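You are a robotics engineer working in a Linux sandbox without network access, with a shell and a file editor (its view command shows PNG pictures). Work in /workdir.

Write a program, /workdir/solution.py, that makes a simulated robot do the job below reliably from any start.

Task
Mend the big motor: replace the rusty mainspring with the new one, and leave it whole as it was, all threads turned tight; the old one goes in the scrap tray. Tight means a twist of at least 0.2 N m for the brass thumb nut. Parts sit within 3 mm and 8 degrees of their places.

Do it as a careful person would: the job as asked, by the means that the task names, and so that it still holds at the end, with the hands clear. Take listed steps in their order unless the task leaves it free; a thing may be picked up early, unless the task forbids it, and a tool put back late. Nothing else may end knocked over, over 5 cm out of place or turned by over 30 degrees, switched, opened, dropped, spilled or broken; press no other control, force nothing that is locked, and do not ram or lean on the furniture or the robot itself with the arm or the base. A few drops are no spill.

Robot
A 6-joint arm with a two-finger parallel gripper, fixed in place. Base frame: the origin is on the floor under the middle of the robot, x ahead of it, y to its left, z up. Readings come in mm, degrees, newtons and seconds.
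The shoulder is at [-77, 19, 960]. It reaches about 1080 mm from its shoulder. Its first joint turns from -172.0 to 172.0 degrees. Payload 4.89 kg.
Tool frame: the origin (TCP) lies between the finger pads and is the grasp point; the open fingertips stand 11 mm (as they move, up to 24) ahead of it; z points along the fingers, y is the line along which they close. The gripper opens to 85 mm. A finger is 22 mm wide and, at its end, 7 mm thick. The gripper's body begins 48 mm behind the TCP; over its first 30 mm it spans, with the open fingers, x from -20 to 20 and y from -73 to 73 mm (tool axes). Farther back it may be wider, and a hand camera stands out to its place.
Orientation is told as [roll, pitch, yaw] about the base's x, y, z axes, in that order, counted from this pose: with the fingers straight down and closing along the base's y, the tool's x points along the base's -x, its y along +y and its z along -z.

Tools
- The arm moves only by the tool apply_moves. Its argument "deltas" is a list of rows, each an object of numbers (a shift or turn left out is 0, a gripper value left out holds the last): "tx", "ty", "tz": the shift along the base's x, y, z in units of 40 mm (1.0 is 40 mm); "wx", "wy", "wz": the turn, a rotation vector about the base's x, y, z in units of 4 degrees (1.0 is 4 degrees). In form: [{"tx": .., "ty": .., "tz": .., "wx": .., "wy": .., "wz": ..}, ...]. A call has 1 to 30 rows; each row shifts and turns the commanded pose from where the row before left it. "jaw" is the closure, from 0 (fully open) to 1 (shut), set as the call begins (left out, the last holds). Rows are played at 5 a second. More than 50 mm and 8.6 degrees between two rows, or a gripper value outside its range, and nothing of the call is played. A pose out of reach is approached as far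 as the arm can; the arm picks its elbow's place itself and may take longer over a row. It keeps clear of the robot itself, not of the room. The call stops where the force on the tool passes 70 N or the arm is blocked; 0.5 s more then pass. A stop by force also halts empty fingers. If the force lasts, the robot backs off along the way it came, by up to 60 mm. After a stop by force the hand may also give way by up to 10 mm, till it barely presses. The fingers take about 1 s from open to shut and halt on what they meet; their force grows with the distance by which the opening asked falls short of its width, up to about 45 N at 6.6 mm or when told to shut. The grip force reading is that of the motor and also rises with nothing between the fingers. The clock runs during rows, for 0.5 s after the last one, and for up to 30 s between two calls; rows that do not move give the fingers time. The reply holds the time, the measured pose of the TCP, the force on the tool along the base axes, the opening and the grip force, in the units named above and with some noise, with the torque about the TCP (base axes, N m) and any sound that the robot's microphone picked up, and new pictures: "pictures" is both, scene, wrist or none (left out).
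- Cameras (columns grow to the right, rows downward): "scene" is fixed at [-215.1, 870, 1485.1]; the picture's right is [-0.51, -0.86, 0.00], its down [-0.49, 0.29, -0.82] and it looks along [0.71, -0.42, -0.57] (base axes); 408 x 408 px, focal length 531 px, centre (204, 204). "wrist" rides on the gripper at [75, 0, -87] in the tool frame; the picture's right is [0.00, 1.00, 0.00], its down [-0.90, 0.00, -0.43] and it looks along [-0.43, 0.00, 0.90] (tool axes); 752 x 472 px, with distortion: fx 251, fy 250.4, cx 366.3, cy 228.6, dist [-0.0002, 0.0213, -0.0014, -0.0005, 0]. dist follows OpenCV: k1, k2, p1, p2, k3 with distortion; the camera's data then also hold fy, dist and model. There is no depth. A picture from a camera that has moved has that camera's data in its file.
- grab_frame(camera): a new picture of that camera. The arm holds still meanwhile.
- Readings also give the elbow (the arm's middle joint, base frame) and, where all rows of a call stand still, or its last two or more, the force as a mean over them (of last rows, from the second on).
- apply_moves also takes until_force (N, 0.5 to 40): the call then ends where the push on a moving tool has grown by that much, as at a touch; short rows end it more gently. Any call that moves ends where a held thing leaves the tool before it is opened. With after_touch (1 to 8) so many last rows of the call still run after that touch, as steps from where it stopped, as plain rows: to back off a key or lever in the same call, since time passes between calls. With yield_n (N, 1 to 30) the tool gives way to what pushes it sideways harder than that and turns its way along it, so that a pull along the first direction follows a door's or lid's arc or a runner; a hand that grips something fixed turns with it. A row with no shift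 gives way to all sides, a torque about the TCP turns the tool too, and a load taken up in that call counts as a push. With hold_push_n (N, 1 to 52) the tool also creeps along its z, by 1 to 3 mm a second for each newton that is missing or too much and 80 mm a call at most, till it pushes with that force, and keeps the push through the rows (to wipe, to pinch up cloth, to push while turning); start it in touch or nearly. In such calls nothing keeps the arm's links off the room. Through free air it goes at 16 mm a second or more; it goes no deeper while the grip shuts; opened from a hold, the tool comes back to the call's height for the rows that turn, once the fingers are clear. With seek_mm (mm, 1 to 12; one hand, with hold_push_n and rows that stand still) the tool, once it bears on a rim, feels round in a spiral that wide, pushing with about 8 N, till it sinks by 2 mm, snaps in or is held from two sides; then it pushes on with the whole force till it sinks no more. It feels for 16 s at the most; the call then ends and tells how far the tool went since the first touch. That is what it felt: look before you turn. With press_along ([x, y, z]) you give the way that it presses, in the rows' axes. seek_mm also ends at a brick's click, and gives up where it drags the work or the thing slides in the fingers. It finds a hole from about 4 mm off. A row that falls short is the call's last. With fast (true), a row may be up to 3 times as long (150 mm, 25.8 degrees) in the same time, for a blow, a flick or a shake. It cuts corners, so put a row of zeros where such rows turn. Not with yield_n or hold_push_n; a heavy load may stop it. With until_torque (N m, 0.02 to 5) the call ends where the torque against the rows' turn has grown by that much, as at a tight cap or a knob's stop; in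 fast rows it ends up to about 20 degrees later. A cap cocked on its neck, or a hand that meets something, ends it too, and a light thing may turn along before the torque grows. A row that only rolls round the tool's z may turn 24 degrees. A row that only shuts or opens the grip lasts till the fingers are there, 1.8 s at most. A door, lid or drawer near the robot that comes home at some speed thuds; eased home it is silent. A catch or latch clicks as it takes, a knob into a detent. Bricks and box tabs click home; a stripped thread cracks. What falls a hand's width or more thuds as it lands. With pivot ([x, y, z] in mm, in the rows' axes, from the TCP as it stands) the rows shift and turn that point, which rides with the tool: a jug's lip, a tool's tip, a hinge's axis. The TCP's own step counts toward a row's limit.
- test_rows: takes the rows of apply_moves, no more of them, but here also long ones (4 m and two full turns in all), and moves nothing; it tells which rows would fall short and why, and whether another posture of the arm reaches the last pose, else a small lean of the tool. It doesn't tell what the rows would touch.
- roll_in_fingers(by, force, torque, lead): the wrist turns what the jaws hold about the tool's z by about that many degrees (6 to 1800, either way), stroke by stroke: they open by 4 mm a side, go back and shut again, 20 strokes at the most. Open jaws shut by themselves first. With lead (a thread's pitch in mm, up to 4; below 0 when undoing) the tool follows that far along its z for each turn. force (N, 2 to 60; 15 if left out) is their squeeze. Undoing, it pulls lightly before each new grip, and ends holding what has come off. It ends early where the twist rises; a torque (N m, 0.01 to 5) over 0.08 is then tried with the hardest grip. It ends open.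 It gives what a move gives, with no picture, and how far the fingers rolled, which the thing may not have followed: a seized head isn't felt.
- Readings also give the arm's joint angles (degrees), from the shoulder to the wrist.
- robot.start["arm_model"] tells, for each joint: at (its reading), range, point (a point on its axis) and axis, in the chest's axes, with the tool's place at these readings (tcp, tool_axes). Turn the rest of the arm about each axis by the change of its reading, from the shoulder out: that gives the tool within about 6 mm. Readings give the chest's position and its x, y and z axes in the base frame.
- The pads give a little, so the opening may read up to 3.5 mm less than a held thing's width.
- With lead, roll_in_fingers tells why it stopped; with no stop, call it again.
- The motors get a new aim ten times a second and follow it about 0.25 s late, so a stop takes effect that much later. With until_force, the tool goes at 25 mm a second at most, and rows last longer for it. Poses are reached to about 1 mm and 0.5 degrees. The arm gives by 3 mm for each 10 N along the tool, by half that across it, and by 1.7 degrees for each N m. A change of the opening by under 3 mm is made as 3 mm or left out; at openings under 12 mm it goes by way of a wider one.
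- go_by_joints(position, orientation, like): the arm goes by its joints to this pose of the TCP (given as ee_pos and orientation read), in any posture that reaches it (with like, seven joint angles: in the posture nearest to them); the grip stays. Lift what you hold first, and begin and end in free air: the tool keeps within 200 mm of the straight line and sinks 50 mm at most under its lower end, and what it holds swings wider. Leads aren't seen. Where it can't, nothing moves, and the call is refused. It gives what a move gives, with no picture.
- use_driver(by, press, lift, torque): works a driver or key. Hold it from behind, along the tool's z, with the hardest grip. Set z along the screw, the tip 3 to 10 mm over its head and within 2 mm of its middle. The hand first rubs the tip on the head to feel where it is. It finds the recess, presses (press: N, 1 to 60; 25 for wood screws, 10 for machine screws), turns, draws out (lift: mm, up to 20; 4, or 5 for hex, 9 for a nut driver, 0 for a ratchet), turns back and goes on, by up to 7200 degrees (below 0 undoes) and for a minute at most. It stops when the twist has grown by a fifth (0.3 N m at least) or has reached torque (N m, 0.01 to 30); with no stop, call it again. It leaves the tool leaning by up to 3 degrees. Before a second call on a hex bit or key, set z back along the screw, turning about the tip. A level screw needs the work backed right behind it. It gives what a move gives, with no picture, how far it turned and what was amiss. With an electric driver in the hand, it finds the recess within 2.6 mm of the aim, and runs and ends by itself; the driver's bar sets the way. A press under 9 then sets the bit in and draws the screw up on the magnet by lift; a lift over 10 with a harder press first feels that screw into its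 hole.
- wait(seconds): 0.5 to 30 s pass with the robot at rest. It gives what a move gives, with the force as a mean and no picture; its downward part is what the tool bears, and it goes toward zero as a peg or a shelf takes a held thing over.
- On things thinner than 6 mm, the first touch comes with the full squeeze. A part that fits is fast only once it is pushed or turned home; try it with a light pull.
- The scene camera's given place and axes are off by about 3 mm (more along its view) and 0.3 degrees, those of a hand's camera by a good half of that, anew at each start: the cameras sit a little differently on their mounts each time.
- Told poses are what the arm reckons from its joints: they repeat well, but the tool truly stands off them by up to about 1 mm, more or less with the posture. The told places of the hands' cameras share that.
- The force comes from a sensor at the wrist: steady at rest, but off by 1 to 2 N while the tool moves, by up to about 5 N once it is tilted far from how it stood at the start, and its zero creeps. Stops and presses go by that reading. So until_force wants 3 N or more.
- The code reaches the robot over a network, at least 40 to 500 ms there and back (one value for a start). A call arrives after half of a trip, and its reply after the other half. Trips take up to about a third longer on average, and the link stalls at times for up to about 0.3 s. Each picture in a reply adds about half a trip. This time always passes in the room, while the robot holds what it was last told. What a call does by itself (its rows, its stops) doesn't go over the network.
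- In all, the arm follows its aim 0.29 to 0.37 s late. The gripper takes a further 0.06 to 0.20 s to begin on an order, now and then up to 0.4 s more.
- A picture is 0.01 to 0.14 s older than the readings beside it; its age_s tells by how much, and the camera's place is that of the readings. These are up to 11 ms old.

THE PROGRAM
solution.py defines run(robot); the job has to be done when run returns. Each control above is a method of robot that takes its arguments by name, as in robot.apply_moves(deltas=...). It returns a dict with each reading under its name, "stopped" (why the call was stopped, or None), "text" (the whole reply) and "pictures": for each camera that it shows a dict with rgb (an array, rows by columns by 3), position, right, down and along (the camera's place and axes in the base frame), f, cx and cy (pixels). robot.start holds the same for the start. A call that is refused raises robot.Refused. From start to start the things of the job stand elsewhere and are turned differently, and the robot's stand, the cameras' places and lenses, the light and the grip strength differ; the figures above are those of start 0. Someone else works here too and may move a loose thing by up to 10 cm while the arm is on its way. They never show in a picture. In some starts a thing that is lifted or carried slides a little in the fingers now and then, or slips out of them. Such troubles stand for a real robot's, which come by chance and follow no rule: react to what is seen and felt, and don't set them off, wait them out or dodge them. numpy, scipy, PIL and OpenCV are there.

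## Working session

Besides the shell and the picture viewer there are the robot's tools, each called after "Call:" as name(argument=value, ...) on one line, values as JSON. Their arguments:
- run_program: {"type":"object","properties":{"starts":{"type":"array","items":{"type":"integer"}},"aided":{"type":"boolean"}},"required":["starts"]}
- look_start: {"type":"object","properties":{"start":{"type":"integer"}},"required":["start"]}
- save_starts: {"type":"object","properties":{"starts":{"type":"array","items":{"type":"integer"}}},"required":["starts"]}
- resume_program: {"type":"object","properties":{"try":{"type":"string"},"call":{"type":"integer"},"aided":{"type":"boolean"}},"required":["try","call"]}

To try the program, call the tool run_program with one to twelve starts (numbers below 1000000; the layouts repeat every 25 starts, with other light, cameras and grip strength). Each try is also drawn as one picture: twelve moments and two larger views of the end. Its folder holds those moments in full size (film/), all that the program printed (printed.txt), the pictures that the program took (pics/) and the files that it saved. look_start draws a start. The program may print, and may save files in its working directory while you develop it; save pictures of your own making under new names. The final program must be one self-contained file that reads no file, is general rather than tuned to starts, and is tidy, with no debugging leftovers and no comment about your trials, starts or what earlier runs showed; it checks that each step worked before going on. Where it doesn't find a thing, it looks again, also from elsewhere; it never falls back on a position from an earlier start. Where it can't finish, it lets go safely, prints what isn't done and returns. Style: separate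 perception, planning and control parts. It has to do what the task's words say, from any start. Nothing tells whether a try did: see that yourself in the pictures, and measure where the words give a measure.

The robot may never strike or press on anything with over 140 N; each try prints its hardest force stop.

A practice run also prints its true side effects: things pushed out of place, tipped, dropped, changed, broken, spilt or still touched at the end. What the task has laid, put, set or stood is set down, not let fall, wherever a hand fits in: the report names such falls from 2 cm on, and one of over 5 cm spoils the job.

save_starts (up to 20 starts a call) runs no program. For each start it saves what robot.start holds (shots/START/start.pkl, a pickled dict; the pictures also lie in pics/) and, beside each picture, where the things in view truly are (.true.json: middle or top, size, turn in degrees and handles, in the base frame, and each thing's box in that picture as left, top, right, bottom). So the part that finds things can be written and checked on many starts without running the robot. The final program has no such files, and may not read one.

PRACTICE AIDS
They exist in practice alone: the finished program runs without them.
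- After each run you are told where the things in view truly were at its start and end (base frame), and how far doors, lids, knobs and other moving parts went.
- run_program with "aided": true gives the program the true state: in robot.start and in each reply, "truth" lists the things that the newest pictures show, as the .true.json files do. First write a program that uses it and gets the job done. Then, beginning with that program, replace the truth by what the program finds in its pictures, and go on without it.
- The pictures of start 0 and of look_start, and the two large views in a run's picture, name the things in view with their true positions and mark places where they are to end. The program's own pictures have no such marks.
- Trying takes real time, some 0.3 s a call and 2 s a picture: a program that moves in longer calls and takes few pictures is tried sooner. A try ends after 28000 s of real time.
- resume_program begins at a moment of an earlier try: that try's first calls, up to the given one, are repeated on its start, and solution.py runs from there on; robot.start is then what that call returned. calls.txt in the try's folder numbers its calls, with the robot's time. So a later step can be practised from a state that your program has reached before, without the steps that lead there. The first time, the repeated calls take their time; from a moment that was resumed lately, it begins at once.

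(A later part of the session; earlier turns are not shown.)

```bash
cd /workdir; cat src/c_plan.py; cat src/d_arm.py
```

```text
# ======================================================================================================
# Planning
# ======================================================================================================

FIRST_AXIS = np.array([60.0, 0.0, 960.0])
SIDE_OFFSET, WRIST_LINK, HAND_LENGTH, ARM_LENGTH = 134.0, 100.0, 242.0, 806.0
WRIST_RANGE = 162.0
CAMERA_AHEAD = 75.0
FINGER_PLAY = 18.0       # how much wider than a part the fingers open for it
TRAVEL_HEIGHT = 122.0    # of the tool over the bench, with empty fingers
CARRY_HEIGHT = 88.0      # of a held part's foot, to clear the motor's posts
HANGING_LENGTH, HANGING_ANGLE = 138.0, 95.0      # of the top plate, as it is turned over


@dataclass(frozen=True, eq=False)
class Pose:
    """A pose of the tool. It looks along its yaw, and a lean tips the fingers that way."""
    position: np.ndarray
    yaw: float
    lean: float = 0.0

    @property
    def axes(self):
        return turn("z", self.yaw) @ turn("y", -self.lean) @ np.diag([-1.0, 1.0, -1.0])

    def shifted(self, shift):
        return replace(self, position=self.position + shift)

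    def at(self, z):
        return replace(self, position=at_height(self.position, z))


def fingertips(opening):
    """How far the fingertips stand ahead of the tool's origin at this opening."""
    return 57.15 * np.sqrt(1 - (opening / 114.3 - 0.096) ** 2) - 33.6


def arm_plane(wrist):
    """The first joint's angle for this place of the wrist, and the wrist's distance in the arm's plane."""
    away = wrist - FIRST_AXIS
    distance = np.sqrt(max(flat(away) ** 2 - SIDE_OFFSET ** 2, 1.0))
    return bearing(away) - np.degrees(np.arctan2(SIDE_OFFSET, distance)), distance


def posture(pose):
    """For a pose: where the forearm ends in the arm's plane (distance and height), and the last joint's angle."""
    x, y, z = pose.axes.T
    wrist = pose.position - HAND_LENGTH * z
    first, distance = arm_plane(wrist)
    link = unit(np.cross(z, heading(first + 90)))
    forearm = (distance - WRIST_LINK * link @ heading(first), wrist[2] - WRIST_LINK * link[2])
    return forearm, bearing((-link @ x, link @ y))


def wrist_turn(pose):
    return posture(pose)[1]


def reachable(pose, wrist_rise=70.0):
    """Whether the arm takes this pose with its wrist so far above the tool."""
    (distance, height), last_joint = posture(pose)
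    stretch = np.hypot(distance, height - FIRST_AXIS[2])
    return 300 < stretch < ARM_LENGTH and abs(last_joint) < WRIST_RANGE and height > pose.position[2] + wrist_rise


def outward(point):
    return bearing(point - FIRST_AXIS)


def behind_robot(point, eye):
    """Whether the robot's own column stands in the line of sight to a point."""
    return min(flat(spot - FIRST_AXIS) for spot in np.linspace(eye, point, 50)) < 250


def within_reach(pose):
    """The pose, drawn toward the robot as far as the arm needs."""
    for _ in range(60):
        if reachable(pose):
            break
        pose = pose.shifted(-10 * heading(outward(pose.position)))
    return pose


def overlook(point, height):
    """A pose from which the camera sees the bench around the point, clear of the fingers."""
    yaw = outward(point)
    return within_reach(Pose(point + height * UP + (CAMERA_AHEAD - 0.25 * (height + 87)) * heading(yaw), yaw))


@dataclass(frozen=True, eq=False)
class Hold:
    """A part in the fingers: its foot in the tool's axes, the tool's turn and lean against it, and the opening."""
    part: Part
    foot: np.ndarray
    twist: float
    lean: float
    width: float

    def seen_at(self, place, position, axes):
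        """The hold, corrected by a sighting of the part while the tool stood as given."""
        return replace(self, foot=(place.foot - position) @ axes, twist=bearing(axes[:, 1]) - 90 - place.yaw)

    def pose_for(self, place):
        """The tool's pose that brings the part to that place."""
        pose = Pose(place.foot, place.yaw + self.twist, self.lean)
        return pose.shifted(-pose.axes @ self.foot)

    def place_at(self, position, axes):
        return Place(position + axes @ self.foot, bearing(axes[:, 1]) - 90 - self.twist)


def grasp_pose(part, place, yaw, lean=0.0):
    """The pose that takes the part with the lower corners of the fingertips at their proper height."""
    pose = Pose(place.point(up=part.tips + 11 * np.sin(np.radians(lean))), yaw, lean)
    pads = place.point(up=part.tips + 8)
    if lean:
        ahead = fingertips(part.width) - (pads[2] - pose.position[2]) / np.cos(np.radians(lean))
        return replace(pose, position=pads - ahead * pose.axes[:, 2])
    return pose.shifted(fingertips(part.width) * UP)


def planned_hold(part, place, grasp):
    return Hold(part, (place.foot - grasp.position) @ grasp.axes, grasp.yaw - place.yaw, grasp.lean, part.width)


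def working_yaw(motor):
    """The hand's turn for work on the motor: the fingers close across it."""
    ends = (motor.yaw + 180, motor.yaw)
    return next(yaw for yaw in ends if abs(wrist_turn(Pose(motor.foot, yaw))) < 135)


class Bench:
    """A map of the bare bench around the motor."""

    def __init__(self, middle):
        self.grid = Grid(middle, 300, 2.0)
        self.cell_points = self.grid.points()[..., :2]
        self.bare = np.zeros(self.cell_points.shape[:2], bool)
        self.seen = self.bare.copy()
        self.edges = []

    def update(self, view):
        bare, shown = bare_bench(view, self.grid)
        shown &= np.linalg.norm(self.cell_points - view.origin[:2], axis=-1) < 1.3 * (view.origin - self.grid.middle)[2]
        self.bare = np.where(shown, bare, self.bare)
        self.seen |= shown
        self.edges += bench_edges(self.bare, self.seen, self.grid)

    def edge_distance(self, points):
        """How far points lie inside the bench's nearest edge."""
        distances = [offset - points[..., :2] @ normal for normal, offset in self.edges]
        return np.min(distances + [np.full(points.shape[:-1], 1000.0)], axis=0)

    def mark(self, place, size, bare):
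        self.bare[self.grid.covered(place, size)] = bare

    def clearance(self, things):
        """A function that tells the free room around points, given (place, size) of the things known."""
        free = self.bare & (self.edge_distance(self.cell_points) > 0)
        for place, size in things:
            free &= ~self.grid.covered(place, size)
        room = ndimage.distance_transform_edt(free) * self.grid.cell
        return lambda points: ndimage.map_coordinates(room, self.grid.cells(points).T[::-1], order=1)


def choose_spot(hold, motor, room, edge_distance):
    """A free place on the bench for a held part: near the motor, away from the edge, well within reach."""
    part = hold.part
    along, across = (axis.ravel() for axis in np.meshgrid(np.arange(-340, 341, 10.0), np.arange(-200, 201, 10.0)))
    spots = motor.point(along[:, None], across[:, None])
    spine, half_width = ((-52, -26, 0, 26, 52), part.width / 2) if part is PLATE else ((0,), part.radius)
    gap = np.min([room(spots + offset * heading(motor.yaw)) for offset in spine], axis=0) - half_width
    finger = (part.width + FINGER_PLAY + 8) / 2 * heading(motor.yaw + 90)
    finger_gap = np.minimum(room(spots + finger), room(spots - finger))
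    costs = (np.hypot(along - part.along, across) + 12 * np.maximum(30 - gap, 0)
             + 1.2 * np.maximum(110 - edge_distance(spots), 0))
    for margin in (8, 2):
        for yaw in (motor.yaw, motor.yaw + 180):
            free = (gap > margin) & (finger_gap > margin + 2)
            for offset in range(40, 221, 30) if hold.lean < -30 else ():
                under_hand = spots + offset * heading(yaw + hold.twist)
                free &= room(under_hand) > 14 + 2 * margin if offset <= 100 else ~over_posts(under_hand, motor, 45)
            for foot in spots[free][np.argsort(costs[free])]:
                low = hold.pose_for(Place(foot + 10 * heading(outward(foot)), yaw))
                high = low.shifted(100 * UP)
                if reachable(low) and reachable(high) and reachable(replace(high, lean=0.0)):
                    return Place(foot, yaw)
    raise Trouble(f"there is no free room on the bench for the {part.name}")


def upright_grasps(part, place, motor, room):
    """Grasps in reach as (cost, pose), the best first: with room for the fingers, and like the one on the motor."""
    wanted = working_yaw(motor) + (place.yaw - motor.yaw if part is PLATE else 0.0)
    yaws = wanted + (np.array([0, 180]) if part is PLATE else np.arange(0, 360, 15))
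    side = (part.width + FINGER_PLAY) / 2
    grasps = []
    for lean in (0, 8, 14, 20, 26, 32, 38):
        for yaw in yaws:
            pose = grasp_pose(part, place, yaw, lean)
            if not (reachable(pose) and reachable(pose.at(motor.foot[2] + TRAVEL_HEIGHT))):
                continue
            hand = Place(place.foot, yaw)
            fingers = [hand.point(x, sign * (side + y)) for x in (-9, 9) for y in (3, 9) for sign in (-1, 1)]
            bulk = [hand.point(0, sign * (side + 30)) for sign in (-1, 1)]
            bulk += [pose.position - CAMERA_AHEAD * heading(yaw)] if lean else []
            crowding = np.maximum(3 - room(fingers), 0).sum() + sum(over_posts(point, motor) for point in bulk) * 10
            grasps.append((10 * crowding + (60 + 2 * lean if lean else 0) + abs(wrap(yaw - wanted)) / 6, pose))
    return sorted(grasps, key=lambda grasp: grasp[0])


def stray_grasps(part, lie, motor, room):
    """Ways to take a fallen part, as (pose, its width there, hold), the best first.

    Taken across its widest step it can be turned toward upright; any other way it is only moved into the open.
    """
    _, bottom, top = max(part.steps)
    ways = []
    for yaw in np.arange(0, 360, 10.0):
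        across = heading(yaw + 90)
        left, right = extent(part, lie, across), extent(part, lie, -across)
        step = ((bottom + top) / 2 - part.height / 2) * lie.axis
        hand, half = Place(lie.middle + step + ((left - right) / 2 - step @ across) * across, yaw), (left + right) / 2
        fingers = [hand.point(x, sign * (half + y)) for x in (-9, 9) for y in (6, 15) for sign in (-1, 1)]
        bulk = [hand.point(x, sign * (half + y)) for x, y in ((-9, 12), (9, 12), (0, 38)) for sign in (-1, 1)]
        for lean in (0, 12, 25):
            pose = Pose(hand.foot, yaw, lean)
            along = pose.axes[:, 2]
            depth = min(7.0, (hand.foot[2] - underside(part, lie) - 1.5 - 11 * flat(along)) / -along[2])
            pose = pose.shifted((depth - fingertips(2 * half)) * along)
            if depth < -1 or not (reachable(pose) and reachable(pose.at(motor.foot[2] + TRAVEL_HEIGHT))):
                continue
            hold, tilt = righting_hold(part, lie, pose, working_yaw(motor) - motor.yaw)
            behind = [hand.point(-back * lean / 25) for back in (40, 80, 120)]
            crowding = np.maximum(5 - room(fingers), 0).sum() + 40 * over_posts(np.array(bulk + behind), motor, 5).sum()
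            cost = 2 * crowding + min(max(tilt - 10, 0) + 200 * abs(lie.axis @ across), 90 + tilt / 3) + 0.4 * lean
            ways.append((cost, pose, 2 * half, hold))
    return [way[1:] for way in sorted(ways, key=lambda way: way[0])]


def righting_hold(part, lie, grasp, twist):
    """The hold that brings a part grasped so nearest to upright, and the tilt that is left.

    Its foot is the lowest point of part and fingertips, under the part's middle.
    """
    def carried(pose):
        rotation = pose.axes @ grasp.axes.T
        return Lie(pose.position + rotation @ (lie.middle - grasp.position), rotation @ lie.axis)

    pose = min((replace(grasp, lean=lean) for lean in np.arange(-60, 26, 5.0)),
               key=lambda pose: carried(pose).tilt + 0.1 * abs(pose.lean))
    along = pose.axes[:, 2]
    tips = pose.position[2] + fingertips(2 * max(part.steps)[0]) * along[2] - 11 * flat(along)
    foot = at_height(carried(pose).middle, min(tips, underside(part, carried(pose))))
    narrowest = min(part.width, part.height)
    return Hold(part, (foot - pose.position) @ pose.axes, twist, pose.lean, narrowest), carried(pose).tilt


def fallen_plate_grasps(lie, motor, room):
    """Ways to take the top plate across its width as it lies, as (pose, width, hold), the best first."""
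    ways = []
    bottom = lie.middle[2] - PLATE.height / 2 - PLATE_SIZE[0] / 2 * abs(lie.axis[2])
    lowest = at_height(lie.middle, max(bottom, motor.foot[2]))
    for along in range(-60, 61, 20):
        under = lie.middle + along * lie.axis - PLATE.height / 2 * UP
        place = Place(at_height(under, max(under[2], motor.foot[2] + 1)), bearing(lie.axis))
        for cost, pose in upright_grasps(PLATE, place, motor, room)[:1]:
            hold = planned_hold(PLATE, Place(lowest, place.yaw), pose)
            sides_over_posts = over_posts(np.array([place.point(0, side) for side in (-45, 45)]), motor, 0).sum()
            ways.append((cost + abs(along) + 100 * sides_over_posts, pose, PLATE.width, hold))
    return [way[1:] for way in sorted(ways, key=lambda way: way[0])]


def toppling(lie, motor):
    """For the top plate on its side: a pose behind its top edge, and the push that tips it away from the motor."""
    end = max((lie.middle + along * lie.axis for along in (-55, 55)), key=lambda point: flat(point - motor.foot))
    away = heading(bearing(lie.axis) + 90)
    away *= np.sign(away @ (lie.middle - motor.foot))
    return within_reach(Pose(end - 36 * away + (10 + fingertips(0)) * UP, outward(end))), 75 * away


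def turning_over(place, motor):
    """How to turn the upturned top plate end over end on its spot.

    Gives the grasp near one end, and the pose in which the plate hangs just past plumb over where that end lay.
    """
    ends = [Place(place.foot - PLATE_SIZE[0] / 2 * heading(yaw), yaw) for yaw in (place.yaw, place.yaw + 180)]
    for lean in (25, 15):
        for near, far in ((0, 0), (1, 1), (0, 1), (1, 0)):
            grasp = grasp_pose(PLATE, Place(ends[near].point(PLATE_SIZE[0] - HANGING_LENGTH)), ends[near].yaw, lean)
            raised = Pose(ends[far].point(up=HANGING_LENGTH + 35), ends[far].yaw, lean - HANGING_ANGLE)
            camera = grasp.position - (CAMERA_AHEAD + lean) * heading(grasp.yaw)
            if reachable(grasp) and reachable(raised, wrist_rise=30.0) and not over_posts(camera, motor):
                return grasp, raised
    raise Trouble("there is no room to turn the top plate over")


def over_posts(points, motor, margin=14.0):
    local = (points - motor.foot)[..., :2] @ turn("z", motor.yaw)[:2, :2]
    return (np.abs(local) < np.divide(PLATE_SIZE, 2) + margin).all(-1)


def choose_scrap_spot(hold, tray):
    """How to hold the spring and where to stand it in the tray, with room for the fingers to open."""
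    for lean in (0, 6, 12, 18):
        tipped = replace(hold, lean=hold.lean + lean)
        middle = tray.point(up=TRAY_FLOOR + hold.part.radius * np.sin(np.radians(lean)))
        for inset in (0, 8):
            for skew in (0, 20, -20, 40, -40):
                spots = [Place(middle - inset * heading(outward(middle)), tray.yaw + side + skew - hold.twist)
                         for side in (90, -90)]
                for spot in sorted(spots, key=lambda spot: abs(wrist_turn(tipped.pose_for(spot)))):
                    if reachable(tipped.pose_for(spot)) and reachable(tipped.pose_for(spot).shifted(85 * UP)):
                        return tipped, spot
    raise Trouble("the scrap tray is out of reach")


def search_pattern(part):
    """Small shifts (along, across, turn) to try where a part does not go onto its post at once."""
    rings = [(radius * np.cos(angle), radius * np.sin(angle), 0.0) for radius, count in ((0.7, 6), (1.4, 8))
             for angle in np.arange(count) * 2 * np.pi / count]
    turns = [(0.0, 0.0, 0.5), (0.0, 0.0, -0.5)] if part is PLATE else []
    return [(0.0, 0.0, 0.0)] * 2 + turns + rings


# ======================================================================================================
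# Control
# ======================================================================================================

def row(shift=(0, 0, 0), rotation=(0, 0, 0)):
    values = np.r_[np.divide(shift, 40.0), np.divide(rotation, 4.0)]
    return dict(zip(("tx", "ty", "tz", "wx", "wy", "wz"), map(float, values)))


class Arm:
    """The robot's controls in terms of poses, with its last readings."""

    def __init__(self, robot):
        self.robot = robot
        self.reply = robot.start
        self.mount = np.zeros(6)
        self.hold = None
        picture = robot.start["pictures"]["wrist"]
        self.camera_offset = (picture["position"] - self.position) @ View(picture).told_axes

    @property
    def position(self):
        return np.array(self.reply["ee_pos"], float)

    @property
    def axes(self):
        return turn("xyz", self.reply["orientation"]) @ np.diag([-1.0, 1.0, -1.0])

    @property
    def pose(self):
        axes = self.axes
        return Pose(self.position, bearing(axes[:, 1]) - 90, float(np.degrees(np.arcsin(-axes[2, 0]))))

    @property
    def opening(self):
        return self.reply["gripper_width"]

    @property
    def force(self):
        return np.array(self.reply.get("mean force", self.reply["force"]), float)

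    @property
    def held_place(self):
        return self.hold.place_at(self.position, self.axes)

    def play(self, rows, **options):
        for first in range(0, len(rows), 30):
            self.reply = self.robot.apply_moves(deltas=rows[first:first + 30], **options)
            if self.reply["stopped"]:
                break
        stopped = self.reply["stopped"]
        if self.hold and (self.opening < self.hold.width - 5 or "left the tool" in (stopped or "")):
            dropped = Dropped(self.hold.part, self.held_place)
            self.release(dropped.part.width + FINGER_PLAY)
            raise dropped
        return stopped

    def rows_to(self, goal, speed):
        """Rows that ease from the present pose to the goal, turning the wrist the way that it is free."""
        start, axes = self.pose, self.axes
        joints = self.reply["joint angles"]
        sweep = joints[6] - wrist_turn(goal) + wrap(arm_plane(goal.position)[0] - joints[0])
        swing = sweep + wrap(goal.yaw - start.yaw - sweep)
        way, tip = goal.position - start.position, goal.lean - start.lean
        count = int(max(np.linalg.norm(way) / speed, (np.hypot(swing, tip) + 2) / 7.5) + 1)
        pace = np.minimum(1.0, np.minimum(np.arange(1, count + 3), np.arange(count + 2, 0, -1)) / 2.0)
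        pace = pace / pace.sum() if count > 1 else np.ones(1)
        rows = []
        for share, done in zip(pace, np.cumsum(pace)):
            then = Pose(goal.position, start.yaw + done * swing, start.lean + done * tip).axes
            rows.append(row(share * way, Rotation.from_matrix(then @ axes.T).as_rotvec(degrees=True)))
            axes = then
        return rows

    def move(self, goal, speed=35.0, opening=None):
        """Go through free air, at so many mm a row."""
        options = {} if opening is None else {"jaw": float(np.clip(1 - opening / 85.0, 0, 1))}
        for _ in range(3):
            stopped = self.play(self.rows_to(goal, speed) + [row()], **options)
            if np.linalg.norm(goal.position - self.position) < 3:
                return
            if stopped and "left the tool" not in stopped:
                break
        raise Trouble("the arm did not get where it was sent")

    def travel(self, goal, height, opening=None):
        """Go up to at least this height, over to the goal, and down or up to it; the hand turns upright."""
        speed = 25.0 if self.hold else 35.0
        if self.position[2] < height - 2:
            self.move(within_reach(self.pose.at(height)), speed)
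        over = goal.at(max(height, goal.position[2]))
        if max(abs(self.pose.lean), abs(goal.lean)) > 4 and abs(wrap(goal.yaw - self.pose.yaw)) > 10:
            for pose in (self.pose, over):
                self.move(within_reach(replace(pose, lean=0.0)), speed, opening)
        if goal.position[2] < height - 2:
            self.move(within_reach(over), speed, opening)
        self.move(goal, speed, opening)

    def swing_to(self, goal):
        """Go to a pose high over the bench, round the robot's column if it lies far to one side."""
        first, last = outward(self.position), outward(goal.position)
        height = max(self.position[2], goal.position[2])
        for yaw in np.linspace(first, last, int(abs(last - first) / 50) + 2)[1:-1]:
            self.move(Pose(at_height(FIRST_AXIS + 650 * heading(yaw), height), yaw))
        self.move(goal)

    def settle(self, goal, tolerance=0.35):
        """Go closely to a pose. Each move lands a little off anew, so a miss is corrected only in part."""
        for _ in range(4):
            miss = goal.position - self.position
            twist = Rotation.from_matrix(goal.axes @ self.axes.T).as_rotvec(degrees=True)
            worst = max(flat(miss), abs(miss[2]) / 2, np.linalg.norm(twist))
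            if worst < tolerance:
                return
            if worst > 1.2:
                self.move(goal)
            else:
                self.play([row(0.6 * miss, 0.6 * twist), row()])

    def feel(self, shift, force, step=2.0):
        """Move until a touch of this force; tells whether there was one."""
        count = int(np.clip(np.linalg.norm(shift) / step + 1, 1, 30))
        return bool(self.play([row(np.divide(shift, count))] * count, until_force=force))

    def swing_down(self, length, start, lean):
        """Lower the fingertips along an arc of this radius, from an angle over the bench behind them to near
        level ahead, while the hand comes to this lean."""
        pose, angles = self.pose, np.radians(np.linspace(start, 176, 21))
        arc = length * (np.outer(-np.cos(angles), heading(pose.yaw)) + np.outer(np.sin(angles), UP))
        tip = (pose.lean - lean) / 20 * heading(pose.yaw + 90)
        pads = (fingertips(self.opening) - 5) * self.axes[:, 2]
        self.play([row(step, tip) for step in np.diff(arc, axis=0)], pivot=pads.tolist(), until_force=30)

    def grip(self, opening):
        self.play([row()] * 3, jaw=float(np.clip(1 - opening / 85.0, 0, 1)))

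    def release(self, opening):
        self.hold = None
        self.grip(opening)

    def unload(self, zero):
        """Rise until the tool no longer presses."""
        for _ in range(4):
            self.play([row()] * 2)
            push = self.force[2] - zero
            if push < 2:
                return
            self.play([row(0.3 * push / 4 * UP)] * 4)

    def twist(self, by=0.0):
        """Turn about the vertical; gives the moment against a clockwise turn."""
        self.play([row(rotation=(0, 0, by / 2))] * 2)
        return self.reply["moment"][2]

    def roll(self, by, **options):
        self.reply = self.robot.roll_in_fingers(by=by, **options)
        return self.reply["stopped"] or ""

    def look(self):
        """A picture from the hand, placed by the tool's own reading so that the two agree."""
        self.play([row()], pictures="wrist")
        picture = self.reply["pictures"]["wrist"]
        position = self.position + View(picture).told_axes @ self.camera_offset
        return View({**picture, "position": position}, self.mount)

    def look_from_scene(self):
        return View(self.robot.grab_frame(camera="scene")["pictures"]["scene"])
```

```bash
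cd /workdir; sed -n 1,330p src/e_job.py
```

```text
# ======================================================================================================
# The job
# ======================================================================================================

BENCH_GUESS = 760.0      # a usual bench height, only to aim the first look
TOUCH, SNAP_PUSH = 4.0, 34.0
THREAD_PITCH = 1.0
TIGHT_AIM, TIGHT_ENOUGH = 0.34, 0.26
ROLLING_RANGE = 260.0    # how far from where it fell a part is looked for
ATTEMPTS, SEARCHES = 8, 3


@dataclass(frozen=True, eq=False)
class Record:
    """A view to compare later ones with: its pose, and where the parts were at the time."""
    pose: Pose
    view: View
    places: dict


class Job:
    def __init__(self, robot):
        self.arm = Arm(robot)
        self.motor = self.bench = self.tray = None
        self.base_error = None      # how the base's outline is seen to lie against the motor's true place
        self.places = {}            # where the parts that are off the motor were last known to be
        self.astray = set()         # parts that were dropped or are hemmed in, till they are seen standing
        self.records = []           # the latest view of the motor, then wide views of the bench
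        self.failed_grasps = 0

    @property
    def level(self):
        return self.motor.foot[2]

    def seat(self, part, rise=0.0):
        return Place(self.motor.point(part.along, 0, part.seat + rise), self.motor.yaw)

    def whereabouts(self):
        return {part: self.places.get(part, self.seat(part)) for part in (*STACK, OLD_SPRING, NEW_SPRING)}

    def go_to(self, pose, opening=None):
        """Go to a pose by a way that clears the motor, with whatever is held."""
        hold, height = self.arm.hold, self.level + TRAVEL_HEIGHT
        if hold:
            height = hold.pose_for(Place(self.motor.point(up=CARRY_HEIGHT + abs(hold.lean) / 2))).position[2]
        self.arm.travel(pose, height, opening)

    def look_from(self, pose):
        self.go_to(pose, None if self.arm.hold else 85)
        return self.arm.look()

    # ---- Getting to know the place -------------------------------------------------------------------

    def first_views(self):
        """The scene camera's picture, then views from the hand all around the robot."""
        arm, start = self.arm, outward(self.arm.position)
        yield arm.look_from_scene()
        for yaw in sorted(np.arange(-135, 136, 45.0), key=lambda yaw: abs(yaw - start)):
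            arm.swing_to(Pose(at_height(FIRST_AXIS + 700 * heading(yaw), BENCH_GUESS + 360), yaw))
            yield arm.look()

    def find_motor(self):
        arm = self.arm
        grid = Grid(at_height(FIRST_AXIS, BENCH_GUESS + PLATE_TOP), 420, 2.5)
        for wide_view in self.first_views():
            for patch in patches(wide_view, "green", grid, PLATE_SIZE):
                guess = Place(at_height(patch.foot, BENCH_GUESS), patch.yaw)
                if 450 < flat(guess.foot - FIRST_AXIS) < 930 and not behind_robot(guess.foot, wide_view.origin):
                    arm.swing_to(overlook(guess.foot, 280))
                    arm.move(overlook(guess.foot, 170), opening=85)
                    view = arm.look()
                    motor = sight_motor(view, guess)
                    if motor:
                        return view, motor
                    arm.move(overlook(guess.foot, 280))
        raise Missing("the motor was not found")

    def calibrate(self, first_view, motor):
        """Fix the camera's mount and the motor's place by views from all sides and one touch."""
        arm, views = self.arm, [first_view]
        front = arm_plane(motor.foot)[0]
        for along, yaw in ((0, front - 90), (-50, front), (50, front), (0, front + 90), (0, front + 150)):
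            arm.move(within_reach(Pose(motor.point(along, 0, TRAVEL_HEIGHT - 5) + 12 * heading(yaw), yaw)))
            views.append(arm.look())
        arm.mount, self.motor = fit_mount(views, motor)
        rise = self.feel_top(PLATE, margin=12.0)
        if rise is None or abs(rise) > 8:
            raise Trouble("the top plate was not felt where it was seen")
        arm.mount[:3] += rise * UP @ first_view.told_axes
        self.motor = Place(self.motor.point(up=rise), self.motor.yaw)
        base = self.look_at_base()
        self.base_error = (base.foot - self.motor.foot, base.yaw - self.motor.yaw)
        self.bench = Bench(self.motor.foot)

    def look_at_base(self):
        yaw = working_yaw(self.motor)
        for height in (140, 175, 240):
            pose = within_reach(Pose(self.motor.point(up=height) + 40 * heading(yaw), yaw))
            view = self.look_from(pose)
            base = sight_base(view, self.motor)
            if base:
                if not self.astray:
                    self.records[:1] = [Record(pose, view, self.whereabouts())]
                return base
        raise Trouble("the motor's base was not seen")

    def track_motor(self):
        """The motor stands loose on the bench, so its place is taken anew before each part."""
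        for _ in range(3):
            base, before = self.look_at_base(), self.motor
            self.motor = Place(base.foot - self.base_error[0], base.yaw - self.base_error[1])
            if flat(self.motor.foot - before.foot) < 8:
                return

    def lookouts(self):
        """Points from above which the whole bench within reach is seen."""
        return [self.motor.point(along) + out * heading(outward(self.motor.foot))
                for out in (0, -120, 140) for along in (0, 220, -220)]

    def survey(self, pose):
        view = self.look_from(pose)
        self.bench.update(view)
        self.tray = sight_tray(view, self.motor.foot, 0.2) or self.tray
        return view

    def room(self, without=None):
        """The free room on the bench, as if the given part were not there."""
        things = [(self.motor, np.add(MOTOR_SIZE, 12))] + ([(self.tray, TRAY_SIZE)] if self.tray else [])
        things += [(place, footprint(part)) for part, place in self.places.items() if part is not without]
        return self.bench.clearance(things)

    def look_at(self, part, guess):
        """Look at a part from above; gives its place, or None if it does not stand there."""
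        pose = Pose(at_height(guess.foot, self.level + TRAVEL_HEIGHT), working_yaw(self.motor))
        view = self.look_from(pose if reachable(pose) else within_reach(replace(pose, yaw=outward(guess.foot))))
        place = sight_part(view, part, guess, 14.0)
        return plate_way_round(view, place) if place and part is PLATE else place

    def upright_guesses(self, part, points):
        """Where the part may stand, as seen from above these points."""
        taken = [place.foot for other, place in self.places.items() if part not in (other, PLATE)]
        for point in (at_height(point, self.level) for point in points):
            found = likely_places(self.survey(overlook(point, 170)), part, Grid(point, 280, 0.8))
            for guess in [guess for guess in found if all(flat(guess.foot - foot) > 12 for foot in taken)][:3]:
                taken.append(guess.foot)
                yield guess

    def guesses(self, part):
        """Where a part may stand: where it was left, near there, where it has fallen, or anywhere."""
        last = self.places.get(part)
        if last and part not in self.astray:
            yield last
            yield from self.upright_guesses(part, [last.foot])
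        if last:
            yield from self.round_up_plate() if part is PLATE else self.round_up(part)
        yield from self.upright_guesses(part, ([last.foot] if last else []) + self.lookouts())

    def find(self, part):
        for guess in self.guesses(part):
            place = self.look_at(part, guess)
            if place:
                self.places[part] = place
                self.astray.discard(part)
                return place
        raise Missing(f"the {part.name} was not found")

    def find_tray(self):
        points = ([self.tray.foot] if self.tray else []) + self.lookouts()
        for point in points:
            tray = sight_tray(self.look_from(overlook(point, 200)), at_height(point, self.level))
            tray = tray and sight_tray(self.look_from(overlook(tray.foot, 150)), tray.foot, 0.15)
            if tray:
                self.tray = tray
                return tray
        raise Missing("the scrap tray was not found")

    def feel_top(self, part, margin=5.0):
        """Touch a part on the motor, beside its post; gives how high it is over its seat, if it is there."""
        arm, opening = self.arm, 9.0
        top = self.seat(part).point(33.0 if part is PLATE else 0.0, 0, part.height + fingertips(opening))
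        above = Pose(at_height(top, self.level + TRAVEL_HEIGHT), working_yaw(self.motor))
        self.go_to(above, opening)
        arm.grip(opening)
        touched = arm.feel(top + margin * UP - arm.position, TOUCH, 4.0) or arm.feel(-2 * margin * UP, TOUCH, 1.0)
        rise = arm.position[2] - top[2]
        arm.move(above)
        return rise if touched else None

    # ---- Taking and leaving parts --------------------------------------------------------------------

    def reach_down(self, part, pose):
        """Bring the open fingers straight down to a pose at a part."""
        arm = self.arm
        if arm.feel(pose.position - arm.position, 2 * TOUCH, 5.0):
            if part in self.places:
                self.astray.add(part)
            raise Trouble(f"the fingers met something on the way to the {part.name}")
        arm.settle(pose, 0.45)

    def close_on(self, hold, widest=0.0):
        arm, part = self.arm, hold.part
        arm.grip(0)
        if not hold.width - 3 < arm.opening < max(hold.width, widest) + 3:
            arm.grip(max(part.width, arm.opening) + FINGER_PLAY)
            raise Trouble(f"the fingers did not close on the {part.name}")
        arm.hold = hold

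    def measure_hold(self):
        """See where the held part sits; gives how far that is from where it was thought to be, if it shows."""
        arm = self.arm
        view, thought = arm.look(), arm.held_place
        seen = sight_part(view, arm.hold.part, thought, 5.0, between_fingers=True)
        if seen is None:
            return 0.0
        arm.hold = arm.hold.seen_at(seen, arm.position, arm.axes)
        return flat(seen.foot - thought.foot)

    def pick_up(self, part):
        """Take a part from the bench, watching it on the way down in case someone moves it."""
        arm = self.arm
        place = self.find(part)
        self.bench.mark(place, np.add(footprint(part), 18), bare=True)
        grasps = upright_grasps(part, place, self.motor, self.room(without=part))
        if not grasps:
            self.astray.add(part)
            raise Trouble(f"the {part.name} is out of reach")
        _, grasp = grasps[0]
        if part is not PLATE:
            place = Place(place.foot, self.motor.yaw + grasp.yaw - working_yaw(self.motor))
        self.go_to(grasp.at(self.level + TRAVEL_HEIGHT), part.width + FINGER_PLAY)
        for height in (part.height - part.tips + 8, 0.0):
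            self.reach_down(part, grasp.shifted(height * UP))
            seen = sight_part(arm.look(), part, place, 6.0, between_fingers=True)
            if seen is None or flat(seen.foot - place.foot) > 4:
                raise Trouble(f"the {part.name} is no longer where it was")
            grasp, place = grasp_pose(part, seen, grasp.yaw + seen.yaw - place.yaw, grasp.lean), seen
        self.close_on(planned_hold(part, place, grasp))
        askew = self.measure_hold() > 2.2
        del self.places[part]
        arm.move(arm.pose.shifted(12 * UP), 6.0)
        if askew:
            raise Trouble(f"the {part.name} sits askew in the fingers")

    def lower_onto(self, place):
        """Carry the held part over a place and lower it; gives how high over it the part came to rest."""
        arm = self.arm
        self.go_to(arm.hold.pose_for(place).shifted(45 * UP))
        touched = (arm.feel(-37 * UP, TOUCH, 4.0) or arm.feel(-18 * UP, TOUCH, 1.0)
                   or arm.feel(min(place.foot[2] + 10 - arm.position[2], -2.0) * UP, TOUCH))
        return arm.held_place.foot[2] - place.foot[2] if touched else np.inf

    def let_go(self, play=FINGER_PLAY):
        arm = self.arm
        arm.release(arm.opening + play)
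        arm.move(arm.pose.shifted(25 * UP), 8.0)

    def park(self):
        """Stand the held part on a free spot of the bench."""
        arm, part = self.arm, self.arm.hold.part
        for leeway in (6.0, 6.0, 12.0, 20.0):
            spot = choose_spot(arm.hold, self.motor, self.room(), self.bench.edge_distance)
            if self.lower_onto(spot) < leeway:
                self.places[part] = Place(at_height(arm.held_place.foot, self.level), spot.yaw)
                return self.let_go()
            self.bench.mark(spot, 15.0, bare=False)
        raise Trouble(f"the {part.name} could not be set down")

    # ---- Troubles ------------------------------------------------------------------------------------

    def persist(self, step, part):
        searches_left = SEARCHES
        for attempts_left in reversed(range(ATTEMPTS)):
            try:
                return step(part)
            except Trouble as trouble:
                searches_left -= isinstance(trouble, Missing)
                if not (attempts_left and searches_left):
                    raise
                print(f"{trouble}; trying again")
                self.recover(trouble)

    def recover(self, trouble=None):
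        """After a trouble: put down what is still held, note what has fallen, and come away."""
        arm = self.arm
        try:
            if arm.hold:
                self.park()
        except Dropped as dropped:
            print(dropped)
            trouble = dropped
        if isinstance(trouble, Dropped) and flat(trouble.place.foot - self.seat(trouble.part).foot) > 6:
            self.mark_fallen(trouble.part, trouble.place)
        if self.motor and arm.position[2] < self.level + TRAVEL_HEIGHT:
            arm.move(within_reach(arm.pose.at(self.level + TRAVEL_HEIGHT)), 15.0)

    def mark_fallen(self, part, place):
        self.places[part] = Place(at_height(place.foot, self.level), place.yaw)
        self.astray.add(part)

    def sight_lines(self, part):
        """Lines of sight to things that have turned up since the views on record, as points along them."""
        now, last = self.whereabouts(), self.places[part].foot
        for record in self.records:
            moved = [other for other in now if flat(now[other].foot - record.places[other].foot) > 3]
            known = [(other, record.places[other]) for other in (part, *moved)]
            known += [(other, now[other]) for other in moved if other is not part]
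            view = self.look_from(record.pose)
            points = new_things(record.view, view, Grid(self.motor.point(up=12), 360, 1.2), known)
            points = [point for point in points if flat(point - last) < ROLLING_RANGE]
            for point in sorted(points, key=lambda point: flat(point - last))[:3]:
                yield np.array([view.behind(point, self.level + height) for height in np.arange(4, 85, 1.5)])

    def find_stray(self, part):
        """How a part lies that is not where it was left, from close views of each new thing."""
        for line in self.sight_lines(part):
            above = at_height(line[len(line) // 4], self.level + TRAVEL_HEIGHT)
            yaws = outward(above) + np.linspace(120, -120, 6) + wrap(13 * self.failed_grasps, 40)
            poses = [within_reach(Pose(above - back * heading(yaw), yaw)) for yaw, back in zip(yaws, (0, 70) * 3)]
            lie = LieFinder([self.look_from(pose) for pose in poses], part, self.level).find_near(line)
            if lie:
                return lie
        return None

    def round_up(self, part):
        """Find a stray part and have it stand upright on the bench; yields its place if that works out."""
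        for _ in range(4):
            lie = self.find_stray(part)
            if lie is None:
                return
```

```bash
cd /workdir; sed -n 330,600p src/e_job.py; cat dev/trace.py dev/chaos.py dev/rec.py; cat tools.py; cat sum.sh
```

```text
                return
            self.mark_fallen(part, Place(lie.middle))
            if lie.tilt < 15 and abs(lie.middle[2] - part.height / 2 - self.level) < 2.5:
                yield self.places[part]
                return
            self.set_right(part, lie, stray_grasps(part, lie, self.motor, self.room(without=part)))

    def round_up_plate(self):
        """Lay the top plate flat on a free spot, and turn it over if need be; yields its place after each."""
        for guess in self.upright_guesses(PLATE, [self.places[PLATE].foot]):
            hand = Place(guess.foot, outward(guess.foot))
            points = [hand.point(*offset) for offset in ((0, 130), (-40, 40), (40, -40), (0, -130))]
            sighting = sight_fallen_plate([self.look_from(overlook(point, 170)) for point in points], guess)
            if sighting is None:
                continue
            lie, roll = sighting
            if roll > 40:
                self.topple(lie)
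                raise Trouble("the top plate had to be tipped off its side")
            self.set_right(PLATE, lie, fallen_plate_grasps(lie, self.motor, self.room(without=PLATE)))
            yield self.places[PLATE]
            upturned = self.look_at(UPTURNED_PLATE, self.places[PLATE])
            if upturned:
                self.turn_over(upturned)
                yield upturned
            return

    def set_right(self, part, lie, ways):
        """Take a part as it lies, and set it down on a free spot as nearly upright as the hand can."""
        arm = self.arm
        if not ways:
            raise Trouble(f"the {part.name} is out of reach")
        grasp, width, hold = ways[self.failed_grasps * (1 + len(ways) // 25) % len(ways)]
        self.failed_grasps += 1
        self.go_to(grasp.at(self.level + TRAVEL_HEIGHT), width + 14)
        self.reach_down(part, grasp)
        self.close_on(hold, width)
        self.failed_grasps = 0
        del self.places[part]
        if arm.feel((CARRY_HEIGHT + self.level - min(arm.held_place.foot[2], lie.middle[2])) * UP, 12.0, 3.0):
            arm.release(width + 14)
            self.mark_fallen(part, Place(lie.middle))
            raise Trouble(f"the {part.name} is caught")
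        self.park()

    def topple(self, lie):
        """Tip the top plate off its side with the shut fingers."""
        arm = self.arm
        start, push = toppling(lie, self.motor)
        self.go_to(start.at(self.level + TRAVEL_HEIGHT), opening=0)
        arm.feel(start.position - arm.position, TOUCH, 5.0)
        arm.feel(push, TOUCH, 4.0)
        self.mark_fallen(PLATE, Place(lie.middle + push / 2))

    def turn_over(self, place):
        """Stand the upturned top plate on one end and lower the other, so that it pivots in the fingers."""
        arm = self.arm
        grasp, raised = turning_over(place, self.motor)
        self.go_to(grasp.at(self.level + TRAVEL_HEIGHT), PLATE.width + FINGER_PLAY)
        self.reach_down(PLATE, grasp)
        self.close_on(planned_hold(PLATE, place, grasp))
        arm.move(within_reach(grasp.at(raised.position[2])), 15.0)
        arm.move(within_reach(replace(raised, lean=0.0)), 25.0)
        arm.move(raised, 25.0)
        if not arm.feel(-50 * UP, 2 * TOUCH):
            raise Trouble("the top plate's end did not meet the bench")
        arm.swing_down(HANGING_LENGTH, HANGING_ANGLE, lean=0.0)
        arm.feel(-20 * UP, 2 * TOUCH, 1.0)
        self.let_go()

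    # ---- Stripping the motor -------------------------------------------------------------------------

    def unscrew(self, nut, grasp):
        arm = self.arm
        for _ in range(8):
            if "come off" in arm.roll(-1080, lead=-THREAD_PITCH, force=30, torque=0.6):
                return
            arm.move(grasp.at(min(arm.position[2], grasp.position[2] + nut.drive)))
        raise Trouble(f"the {nut.name} does not come off")

    def lift_off(self, part):
        """Take a part off the motor, straight up along its post; tells whether it was on there."""
        arm = self.arm
        self.track_motor()
        rise = self.feel_top(part)
        if rise is None or rise < -2.5:
            felt_at = self.motor
            self.track_motor()
            if flat(self.motor.foot - felt_at.foot) > 3:
                raise Trouble("the motor has been moved")
            self.mark_fallen(part, self.seat(part))
            return False
        place = self.seat(part, max(rise - 0.5, 0.0))
        grasp = grasp_pose(part, place, working_yaw(self.motor))
        self.go_to(grasp.at(self.level + TRAVEL_HEIGHT), part.width + FINGER_PLAY)
        self.reach_down(part, grasp)
        if part in NUTS:
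            self.unscrew(part, grasp)
            arm.hold = planned_hold(part, place, grasp)
        else:
            self.close_on(planned_hold(part, place, grasp))
        if arm.feel((self.level + CARRY_HEIGHT - arm.held_place.foot[2]) * UP, 30.0 if part is KNOB else 12.0, 3.0):
            arm.release(part.width + FINGER_PLAY)
            raise Trouble(f"the {part.name} sticks")
        return True

    def take_off(self, part):
        if part not in self.places and self.lift_off(part):
            self.park()
        self.find(part)

    def scrap(self, part):
        arm = self.arm
        self.find_tray()
        if part in self.places or not self.lift_off(part):
            self.pick_up(part)
        arm.hold, spot = choose_scrap_spot(arm.hold, self.tray)
        if not -2.5 < self.lower_onto(spot) < 10:
            raise Trouble("the scrap tray's floor was not felt")
        self.places[part] = Place(at_height(arm.held_place.foot, self.level + TRAY_FLOOR), spot.yaw)
        self.let_go(play=9.0)
        if flat(self.find(part).foot - self.find_tray().foot) > 32:
            raise Trouble(f"the {part.name} is not in the scrap tray")

    # ---- Building it up again ------------------------------------------------------------------------

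    def thread_onto_post(self, part):
        """Lower the held part onto its post until it comes to rest.

        Where it lands on the post's tip the hand feels about; where it binds the hand gives way.
        """
        arm, seat, zero = self.arm, self.seat(part), self.arm.force
        stops = [self.level + entry + 3 for entry in part.entries]
        shifts = search_pattern(part)
        leeway = min((part.entries[-1] - part.seat - part.drive) / 2, 6.0)
        for _ in range(len(shifts)):
            along, across, twist = shifts.pop(0)
            for start, end in zip(stops, stops[1:] + [seat.foot[2] - 6]):
                arm.settle(arm.hold.pose_for(Place(at_height(seat.point(along, across), start), seat.yaw + twist)))
                if arm.feel((end - arm.held_place.foot[2]) * UP, TOUCH + 1, 2.0):
                    break
            rise = arm.held_place.foot[2] - seat.foot[2]
            if rise < part.drive - 4.5:
                break
            if rise < part.drive + leeway:
                return
            stops = [seat.foot[2] + rise + 2.5]
            arm.move(arm.pose.shifted(2.5 * UP))
            push = arm.force - zero
            if flat(push) > 2:
                seat = Place(at_height(arm.held_place.foot + 0.2 * push, seat.foot[2]), seat.yaw + twist)
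                shifts.insert(0, (0.0, 0.0, 0.0))
        raise Trouble(f"the {part.name} does not go onto its post")

    def screw_down(self, nut):
        arm = self.arm
        arm.hold = None
        grasp = grasp_pose(nut, self.seat(nut), working_yaw(self.motor))
        for _ in range(6):
            met_seat = "twist" in arm.roll(1080, lead=THREAD_PITCH, force=30, torque=0.3)
            arm.move(grasp if met_seat else grasp.at(max(arm.position[2], grasp.position[2])))
            if met_seat and self.tighten(nut, grasp):
                return
        raise Trouble(f"the {nut.name} does not get tight")

    def tighten(self, nut, grasp):
        """Turn the nut on in small steps with the hardest grip; tells whether the wrist felt it tight."""
        arm = self.arm
        arm.settle(grasp)
        zero = np.mean([arm.twist() for _ in range(3)])
        arm.grip(0)
        twists = [0.0]
        while len(twists) < 30 and np.sum(np.array(twists) > TIGHT_AIM) < 2:
            twists.append(arm.twist(-2.0) - zero)
        arm.twist(0.6)
        arm.grip(nut.width + FINGER_PLAY)
        return np.sort(twists)[-2] > TIGHT_ENOUGH

    def press_home(self):
        arm = self.arm
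        arm.play([row()] * 2)
        zero = arm.force[2]
        arm.feel(-16 * UP, SNAP_PUSH, 1.0)
        arm.unload(zero)

    def put_on(self, part):
        arm = self.arm
        if part not in self.places:
            self.take_off(part)
        self.track_motor()
        self.pick_up(part)
        if arm.hold.lean or not reachable(arm.hold.pose_for(self.seat(part))):
            self.park()
            self.pick_up(part)
        self.go_to(arm.hold.pose_for(self.seat(part, CARRY_HEIGHT - part.seat)))
        if self.measure_hold() > 1.0:
            raise Trouble(f"the {part.name} has slid in the fingers")
        self.thread_onto_post(part)
        if part in NUTS:
            self.screw_down(part)
        else:
            if part is KNOB:
                self.press_home()
            self.let_go()
        rise = self.feel_top(part)
        if rise is None or abs(rise) > 1.5:
            raise Trouble(f"the {part.name} is not down in its place")

    # ---- The whole of it -----------------------------------------------------------------------------

    def prepare(self, spare):
        self.calibrate(*self.find_motor())
        poses = [overlook(point, 260) for point in self.lookouts()[2::-1]]
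        views = [self.survey(pose) for pose in poses]
        self.find(spare)
        self.records[1:] = [Record(pose, view, self.whereabouts()) for pose, view in zip(poses, views)][::-1]

    def steps(self):
        return ([("find the motor and the new mainspring", self.prepare, NEW_SPRING)]
                + [(f"take off the {part.name}", self.take_off, part) for part in STACK]
                + [("put the rusty mainspring in the scrap tray", self.scrap, OLD_SPRING)]
                + [(f"put on the {part.name}", self.put_on, part) for part in (NEW_SPRING, *STACK[::-1])])

    def withdraw(self):
        """Leave the hand empty and clear; a part that finds no free spot is lowered to whatever is under it."""
        try:
            self.recover()
        except Trouble:
            if self.arm.hold:
                self.arm.feel((self.level - 5 - self.arm.held_place.foot[2]) * UP, TOUCH)
                self.let_go()
        if self.motor:
            self.go_to(overlook(self.motor.foot, 260), opening=85)


def run(robot):
    job = Job(robot)
    steps = job.steps()
    try:
        while steps:
            job.persist(*steps[0][1:])
            steps.pop(0)
        print("The motor is mended.")
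    except (Trouble, robot.Refused) as trouble:
        print(f"Stopped: {trouble}. Not done: " + "; ".join(name for name, _, _ in steps) + ".")
    try:
        job.withdraw()
    except (Trouble, robot.Refused) as trouble:
        print(f"The hand could not be drawn clear: {trouble}.")

import sys, traceback
_LOG = []; _REC = [None]
def _f(x):
    if isinstance(x, Place): return '(%.1f %.1f %.1f y%.2f)' % (*x.foot, wrap(x.yaw))
    if isinstance(x, Pose): return '[%.1f %.1f %.1f y%.1f l%.0f]' % (*x.position, wrap(x.yaw), x.lean)
    if isinstance(x, Part): return x.name
    if isinstance(x, Lie): return '<%.1f %.1f %.1f tilt %.0f to %.0f>' % (*x.middle, x.tilt, bearing(x.axis))
    if isinstance(x, (float, np.floating)): return '%.2f' % x
    if isinstance(x, np.ndarray): return str(x.round(1).tolist())
    if isinstance(x, (tuple, list)): return '(' + ' '.join(map(_f, x[:6])) + ')' if len(x) < 20 else '..'
    if isinstance(x, (Job, Arm, View, Hold)) or callable(x): return ''
    return str(x)
def _say(*a):
    r = _REC[0]; _LOG.append('%4d %5.0fs ' % (len(r.log) - 1, r.log[-1][2].get('t', 0)) + ' '.join(map(str, a)))
def _wrap(owner, name, enter=False, after=None):
    fn = owner[name] if isinstance(owner, dict) else getattr(owner, name)
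    def w(*a, **k):
        if enter: _say('>', name, _f(a))
        r = fn(*a, **k)
        if after: after(r, *a, **k)
        elif not enter: _say(' ', name, _f(a), '->', _f(r))
        return r
    if isinstance(owner, dict): owner[name] = w
    else: setattr(owner, name, w)
_SIGHTS = []
_wrap(Bench, 'update', after=lambda r, b, v: _say('  survey'))
_TRUE = {'winding knob': 'black winding knob', 'first thumb nut': 'brass thumb nut', 'second thumb nut': 'brass thumb nut', 'top plate': 'green top plate', 'train wheel': 'brass train wheel'}
def _truth(part, foot):
    t = [x for x in _REC[0].log[-1][2].get('truth', []) if x['name'] == _TRUE.get(part.name, part.name) and 'centre' in x]
    if not t: return ''
    x = min(t, key=lambda x: flat(np.array(x['centre']) - foot))
    return 'TRUE d=%s tilt %s yaw %s' % (_f(np.array(x['centre']) - foot - UP * part.height / 2), x['tilt'], x['yaw'])
def _sight(r, view, part, guess, search, **k):
    p, s = match(view, part.edges, r or guess, 1.5 if r else search, cell=0.25 if r or part is not PLATE else .6)
    _SIGHTS.append((len(_REC[0].log) - 1, part.name, guess.foot, guess.yaw, search, r and r.foot, s))
    _say('   sight', part.name, 'score %.2f' % s, 'moved ' + _f(r.foot - guess.foot) + ' yaw %.2f' % wrap(r.yaw - guess.yaw) if r else 'NONE', _truth(part, (r or guess).foot))
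_LIES = []; _FITS = []
_wrap(LieFinder, 'refine', after=lambda r, f, *a: _FITS.append((f.score(r), r)))
def _lie(r, finder, line):
    views, part = finder.views, finder.part
    fits = sorted(_FITS, key=lambda f: -f[0]); _FITS.clear()
    n = len(_REC[0].log) - 1
    _LIES.append((n, part.name, line, [v.rgb for v in views] and [i for i in range(n + 1) if any(_REC[0].log[i][2].get('pictures', {}).get('wrist', {}).get('rgb') is v.rgb for v in views)]))
    _say('   lie', part.name, _f(r), 'fits', ' '.join('%.2f/%.0f' % (s, l.tilt) for s, l in fits[:4]), _truth(part, fits[0][1].middle - UP * part.height / 2))
_wrap(LieFinder, 'find_near', after=_lie)
_wrap(globals(), 'new_things', after=lambda r, *a: _say('   new things', _f(r)))
_wrap(globals(), 'stray_grasps', after=lambda r, *a: r and _say('   stray grasp', _f(r[0][0]), 'width', _f(r[0][1]), 'hold lean', r[0][2].lean, _f(r[0][2].foot)))
for n in ('take_off', 'scrap', 'put_on', 'park', 'recover', 'find', 'screw_down', 'set_right', 'turn_over', 'topple', 'find_stray'):
    if hasattr(Job, n): _wrap(Job, n, True)
for n in ('feel_top', 'measure_hold', 'lower_onto'): _wrap(Job, n)
for n in ('sight_motor', 'fit_mount', 'sight_tray', 'choose_spot', 'choose_scrap_spot', 'sight_fallen_plate', 'turning_over'): _wrap(globals(), n)
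_wrap(globals(), 'sight_part', after=_sight)
_wrap(Job, 'track_motor', after=lambda r, j: _say('  motor', _f(j.motor)))
_wrap(Arm, 'feel', after=lambda r, a, *x, **k: (r or a.hold) and _say('    feel', _f(x), r, _f(a.position), 'foot ' + _f(a.held_place) if a.hold else '', 'w', a.opening))
_wrap(Arm, 'roll', after=lambda r, a, *x, **k: _say('    roll', a.reply.get('fingers rolled'), r, _f(a.position), a.reply['orientation'], a.opening))
_TW = []
_wrap(Arm, 'twist', after=lambda r, a, *x: _TW.append(r))
_wrap(Job, 'tighten', after=lambda r, j, *n: (_say('    twists', _TW[:]), _TW.clear()))
_play = Arm.play
def _play2(self, *a, **k):
    try: return _play(self, *a, **k)
    finally:
        for l in self.reply['text'].split('\n'):
            if l.startswith(('heard', 'out of reach')) or (l.startswith('stopped') and 'as was asked' not in l): _say('    !', l[:130])
Arm.play = _play2
_run = run
_print = print
def print(*a): _say('PRINT', *a); _print(*a)
_JOBS = []
_wrap(Job, '__init__', after=lambda r, j, *a: _JOBS.append(j))
def run(robot):
    rec = _REC[0] = Rec(robot)
    try: _run(rec)
    except Exception: print(traceback.format_exc())
    open('trace.txt', 'w').write('\n'.join(_LOG) + '\n')
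    j = _JOBS[-1]
    rec.save(sights=_SIGHTS, lies=_LIES, mount=j.arm.mount, foot=j.motor and j.motor.foot, yaw=j.motor and j.motor.yaw)

# practice only: let parts fall in mid-carry, to exercise the recovery
CHAOS_P, CHAOS_MAX, CHAOS_PLATE = 0.8, 2, False
_RNG = [None]; _DROPS = {}; _LAST = [None]
_move = Arm.move
def _chaos_move(self, goal, speed=35.0, opening=None):
    if _RNG[0] is None:
        _RNG[0] = np.random.default_rng(int(self.robot.start['pictures']['wrist']['rgb'].sum()) % 100000)
    rng, hold = _RNG[0], self.hold
    job = _JOBS[-1]
    key = hold and (hold.part.name, _STEP[0])
    if hold and not hold.lean and key not in _DROPS and flat(goal.position - self.position) > 40 and (CHAOS_PLATE or hold.part is not PLATE):
        _DROPS[key] = True
        if rng.random() < CHAOS_P:
            f = rng.uniform(0.1, 0.9); start = self.pose
            lean = rng.choice([0, 0, 0, -15, -30, 15])
            mid = Pose(start.position + f * (goal.position - start.position) + (8 if lean else 0) * UP, start.yaw + f * wrap(goal.yaw - start.yaw), float(lean))
            if reachable(mid):
                _move(self, mid, speed)
                self.hold = None
                way = unit(goal.position - start.position) * 25
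                self.play([row(way)] * 2 + [row()], jaw=float(np.clip(1 - (self.opening + 10) / 85, 0, 1)))
                _say('CHAOS drop', hold.part.name, 'f %.2f lean %d' % (f, lean), _f(self.position))
                dropped = Dropped(hold.part, hold.place_at(self.position, self.axes))
                self.release(hold.part.width + FINGER_PLAY)
                raise dropped
    return _move(self, goal, speed, opening)
Arm.move = _chaos_move
_STEP = [0]
_persist = Job.persist
def _chaos_persist(self, step, part):
    _STEP[0] += 1
    return _persist(self, step, part)
Job.persist = _chaos_persist


import pickle, time
class Rec:
    def __init__(s, robot):
        s.r = robot; s.start = robot.start; s.Refused = robot.Refused; s.log = [('start', {}, robot.start)]; s.truth = {}
    def __getattr__(s, name):
        def call(**kw):
            r = getattr(s.r, name)(**kw); s.log.append((name, kw, r)); return r
        return call
    def save(s, **extra):
        pickle.dump(dict(log=s.log, **extra), open('out.pkl', 'wb'))
import pickle, glob, sys, numpy as np, cv2
src=''.join(open(f).read() for f in sorted(glob.glob('/workdir/src/[a-e]_*.py')))
exec(src)
def load(run):
    d=pickle.load(open(f'/workdir/runs/{run}/out.pkl','rb')); return d
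def view(d,i):
    r0=d['log'][0][2]; p0=r0['pictures']['wrist']; r=d['log'][i][2]; p=r['pictures']['wrist']
    off=(p0['position']-np.array(r0['ee_pos']))@View(p0).told_axes
    return View({**p,'position':np.array(r['ee_pos'])+View(p).told_axes@off}, d['mount'])
def montage(ims, cols, out='pics/a.png', labels=None):
    h=max(i.shape[0] for i in ims); w=max(i.shape[1] for i in ims)
    rows=(len(ims)+cols-1)//cols; M=np.zeros((rows*h,cols*w,3),np.uint8)
    for k,i in enumerate(ims):
        i=np.clip(i,0,255).astype(np.uint8).copy()
        if i.ndim==2: i=cv2.cvtColor(i,cv2.COLOR_GRAY2RGB)
        if labels: cv2.putText(i,str(labels[k]),(3,13),0,0.45,(255,255,255),1)
        M[k//cols*h:k//cols*h+i.shape[0],k%cols*w:k%cols*w+i.shape[1]]=i
    cv2.imwrite('/workdir/'+out,M[...,::-1])
def aligned(v, place, z, half=(110,70), cell=0.35):
    a=np.arange(-half[0],half[0],cell); b=np.arange(-half[1],half[1],cell)
    P=place.foot+z*UP+a[None,:,None]*heading(place.yaw)+b[::-1,None,None]*heading(place.yaw+90)
    px=v.project(P).astype(np.float32)
    return cv2.remap(v.rgb,px[...,0],px[...,1],cv2.INTER_CUBIC)
def calls(run, word):
    return [int(l.split()[0]) for l in open(f'/workdir/runs/{run}/trace.txt') if word in l and l[:4].strip().isdigit()]
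#!/bin/bash
# one-line summaries of tries: ./sum.sh 017
for d in /workdir/runs/$1_start*; do echo "== $(basename $d): $(grep -c 'feel .*5.00 2.00) True' $d/trace.txt) touches; holds $(grep measure_hold $d/trace.txt | awk '{print $NF}' | awk 'NR%2==0' | tr '\n' ' '); tops $(awk '/> put_on/{on=1} on&&/feel_top/{printf "%s ", $NF}' $d/trace.txt); tw $(grep twists $d/trace.txt | sed 's/.*\[//; s/\]//' | awk -F', ' '{printf "%s/%s ", $(NF-2), $(NF-1)}')"; grep "PRINT\|! \(stopped\|out\|heard: [^sp]\)" $d/trace.txt | grep -v "is mended" | cut -c1-150; done
```

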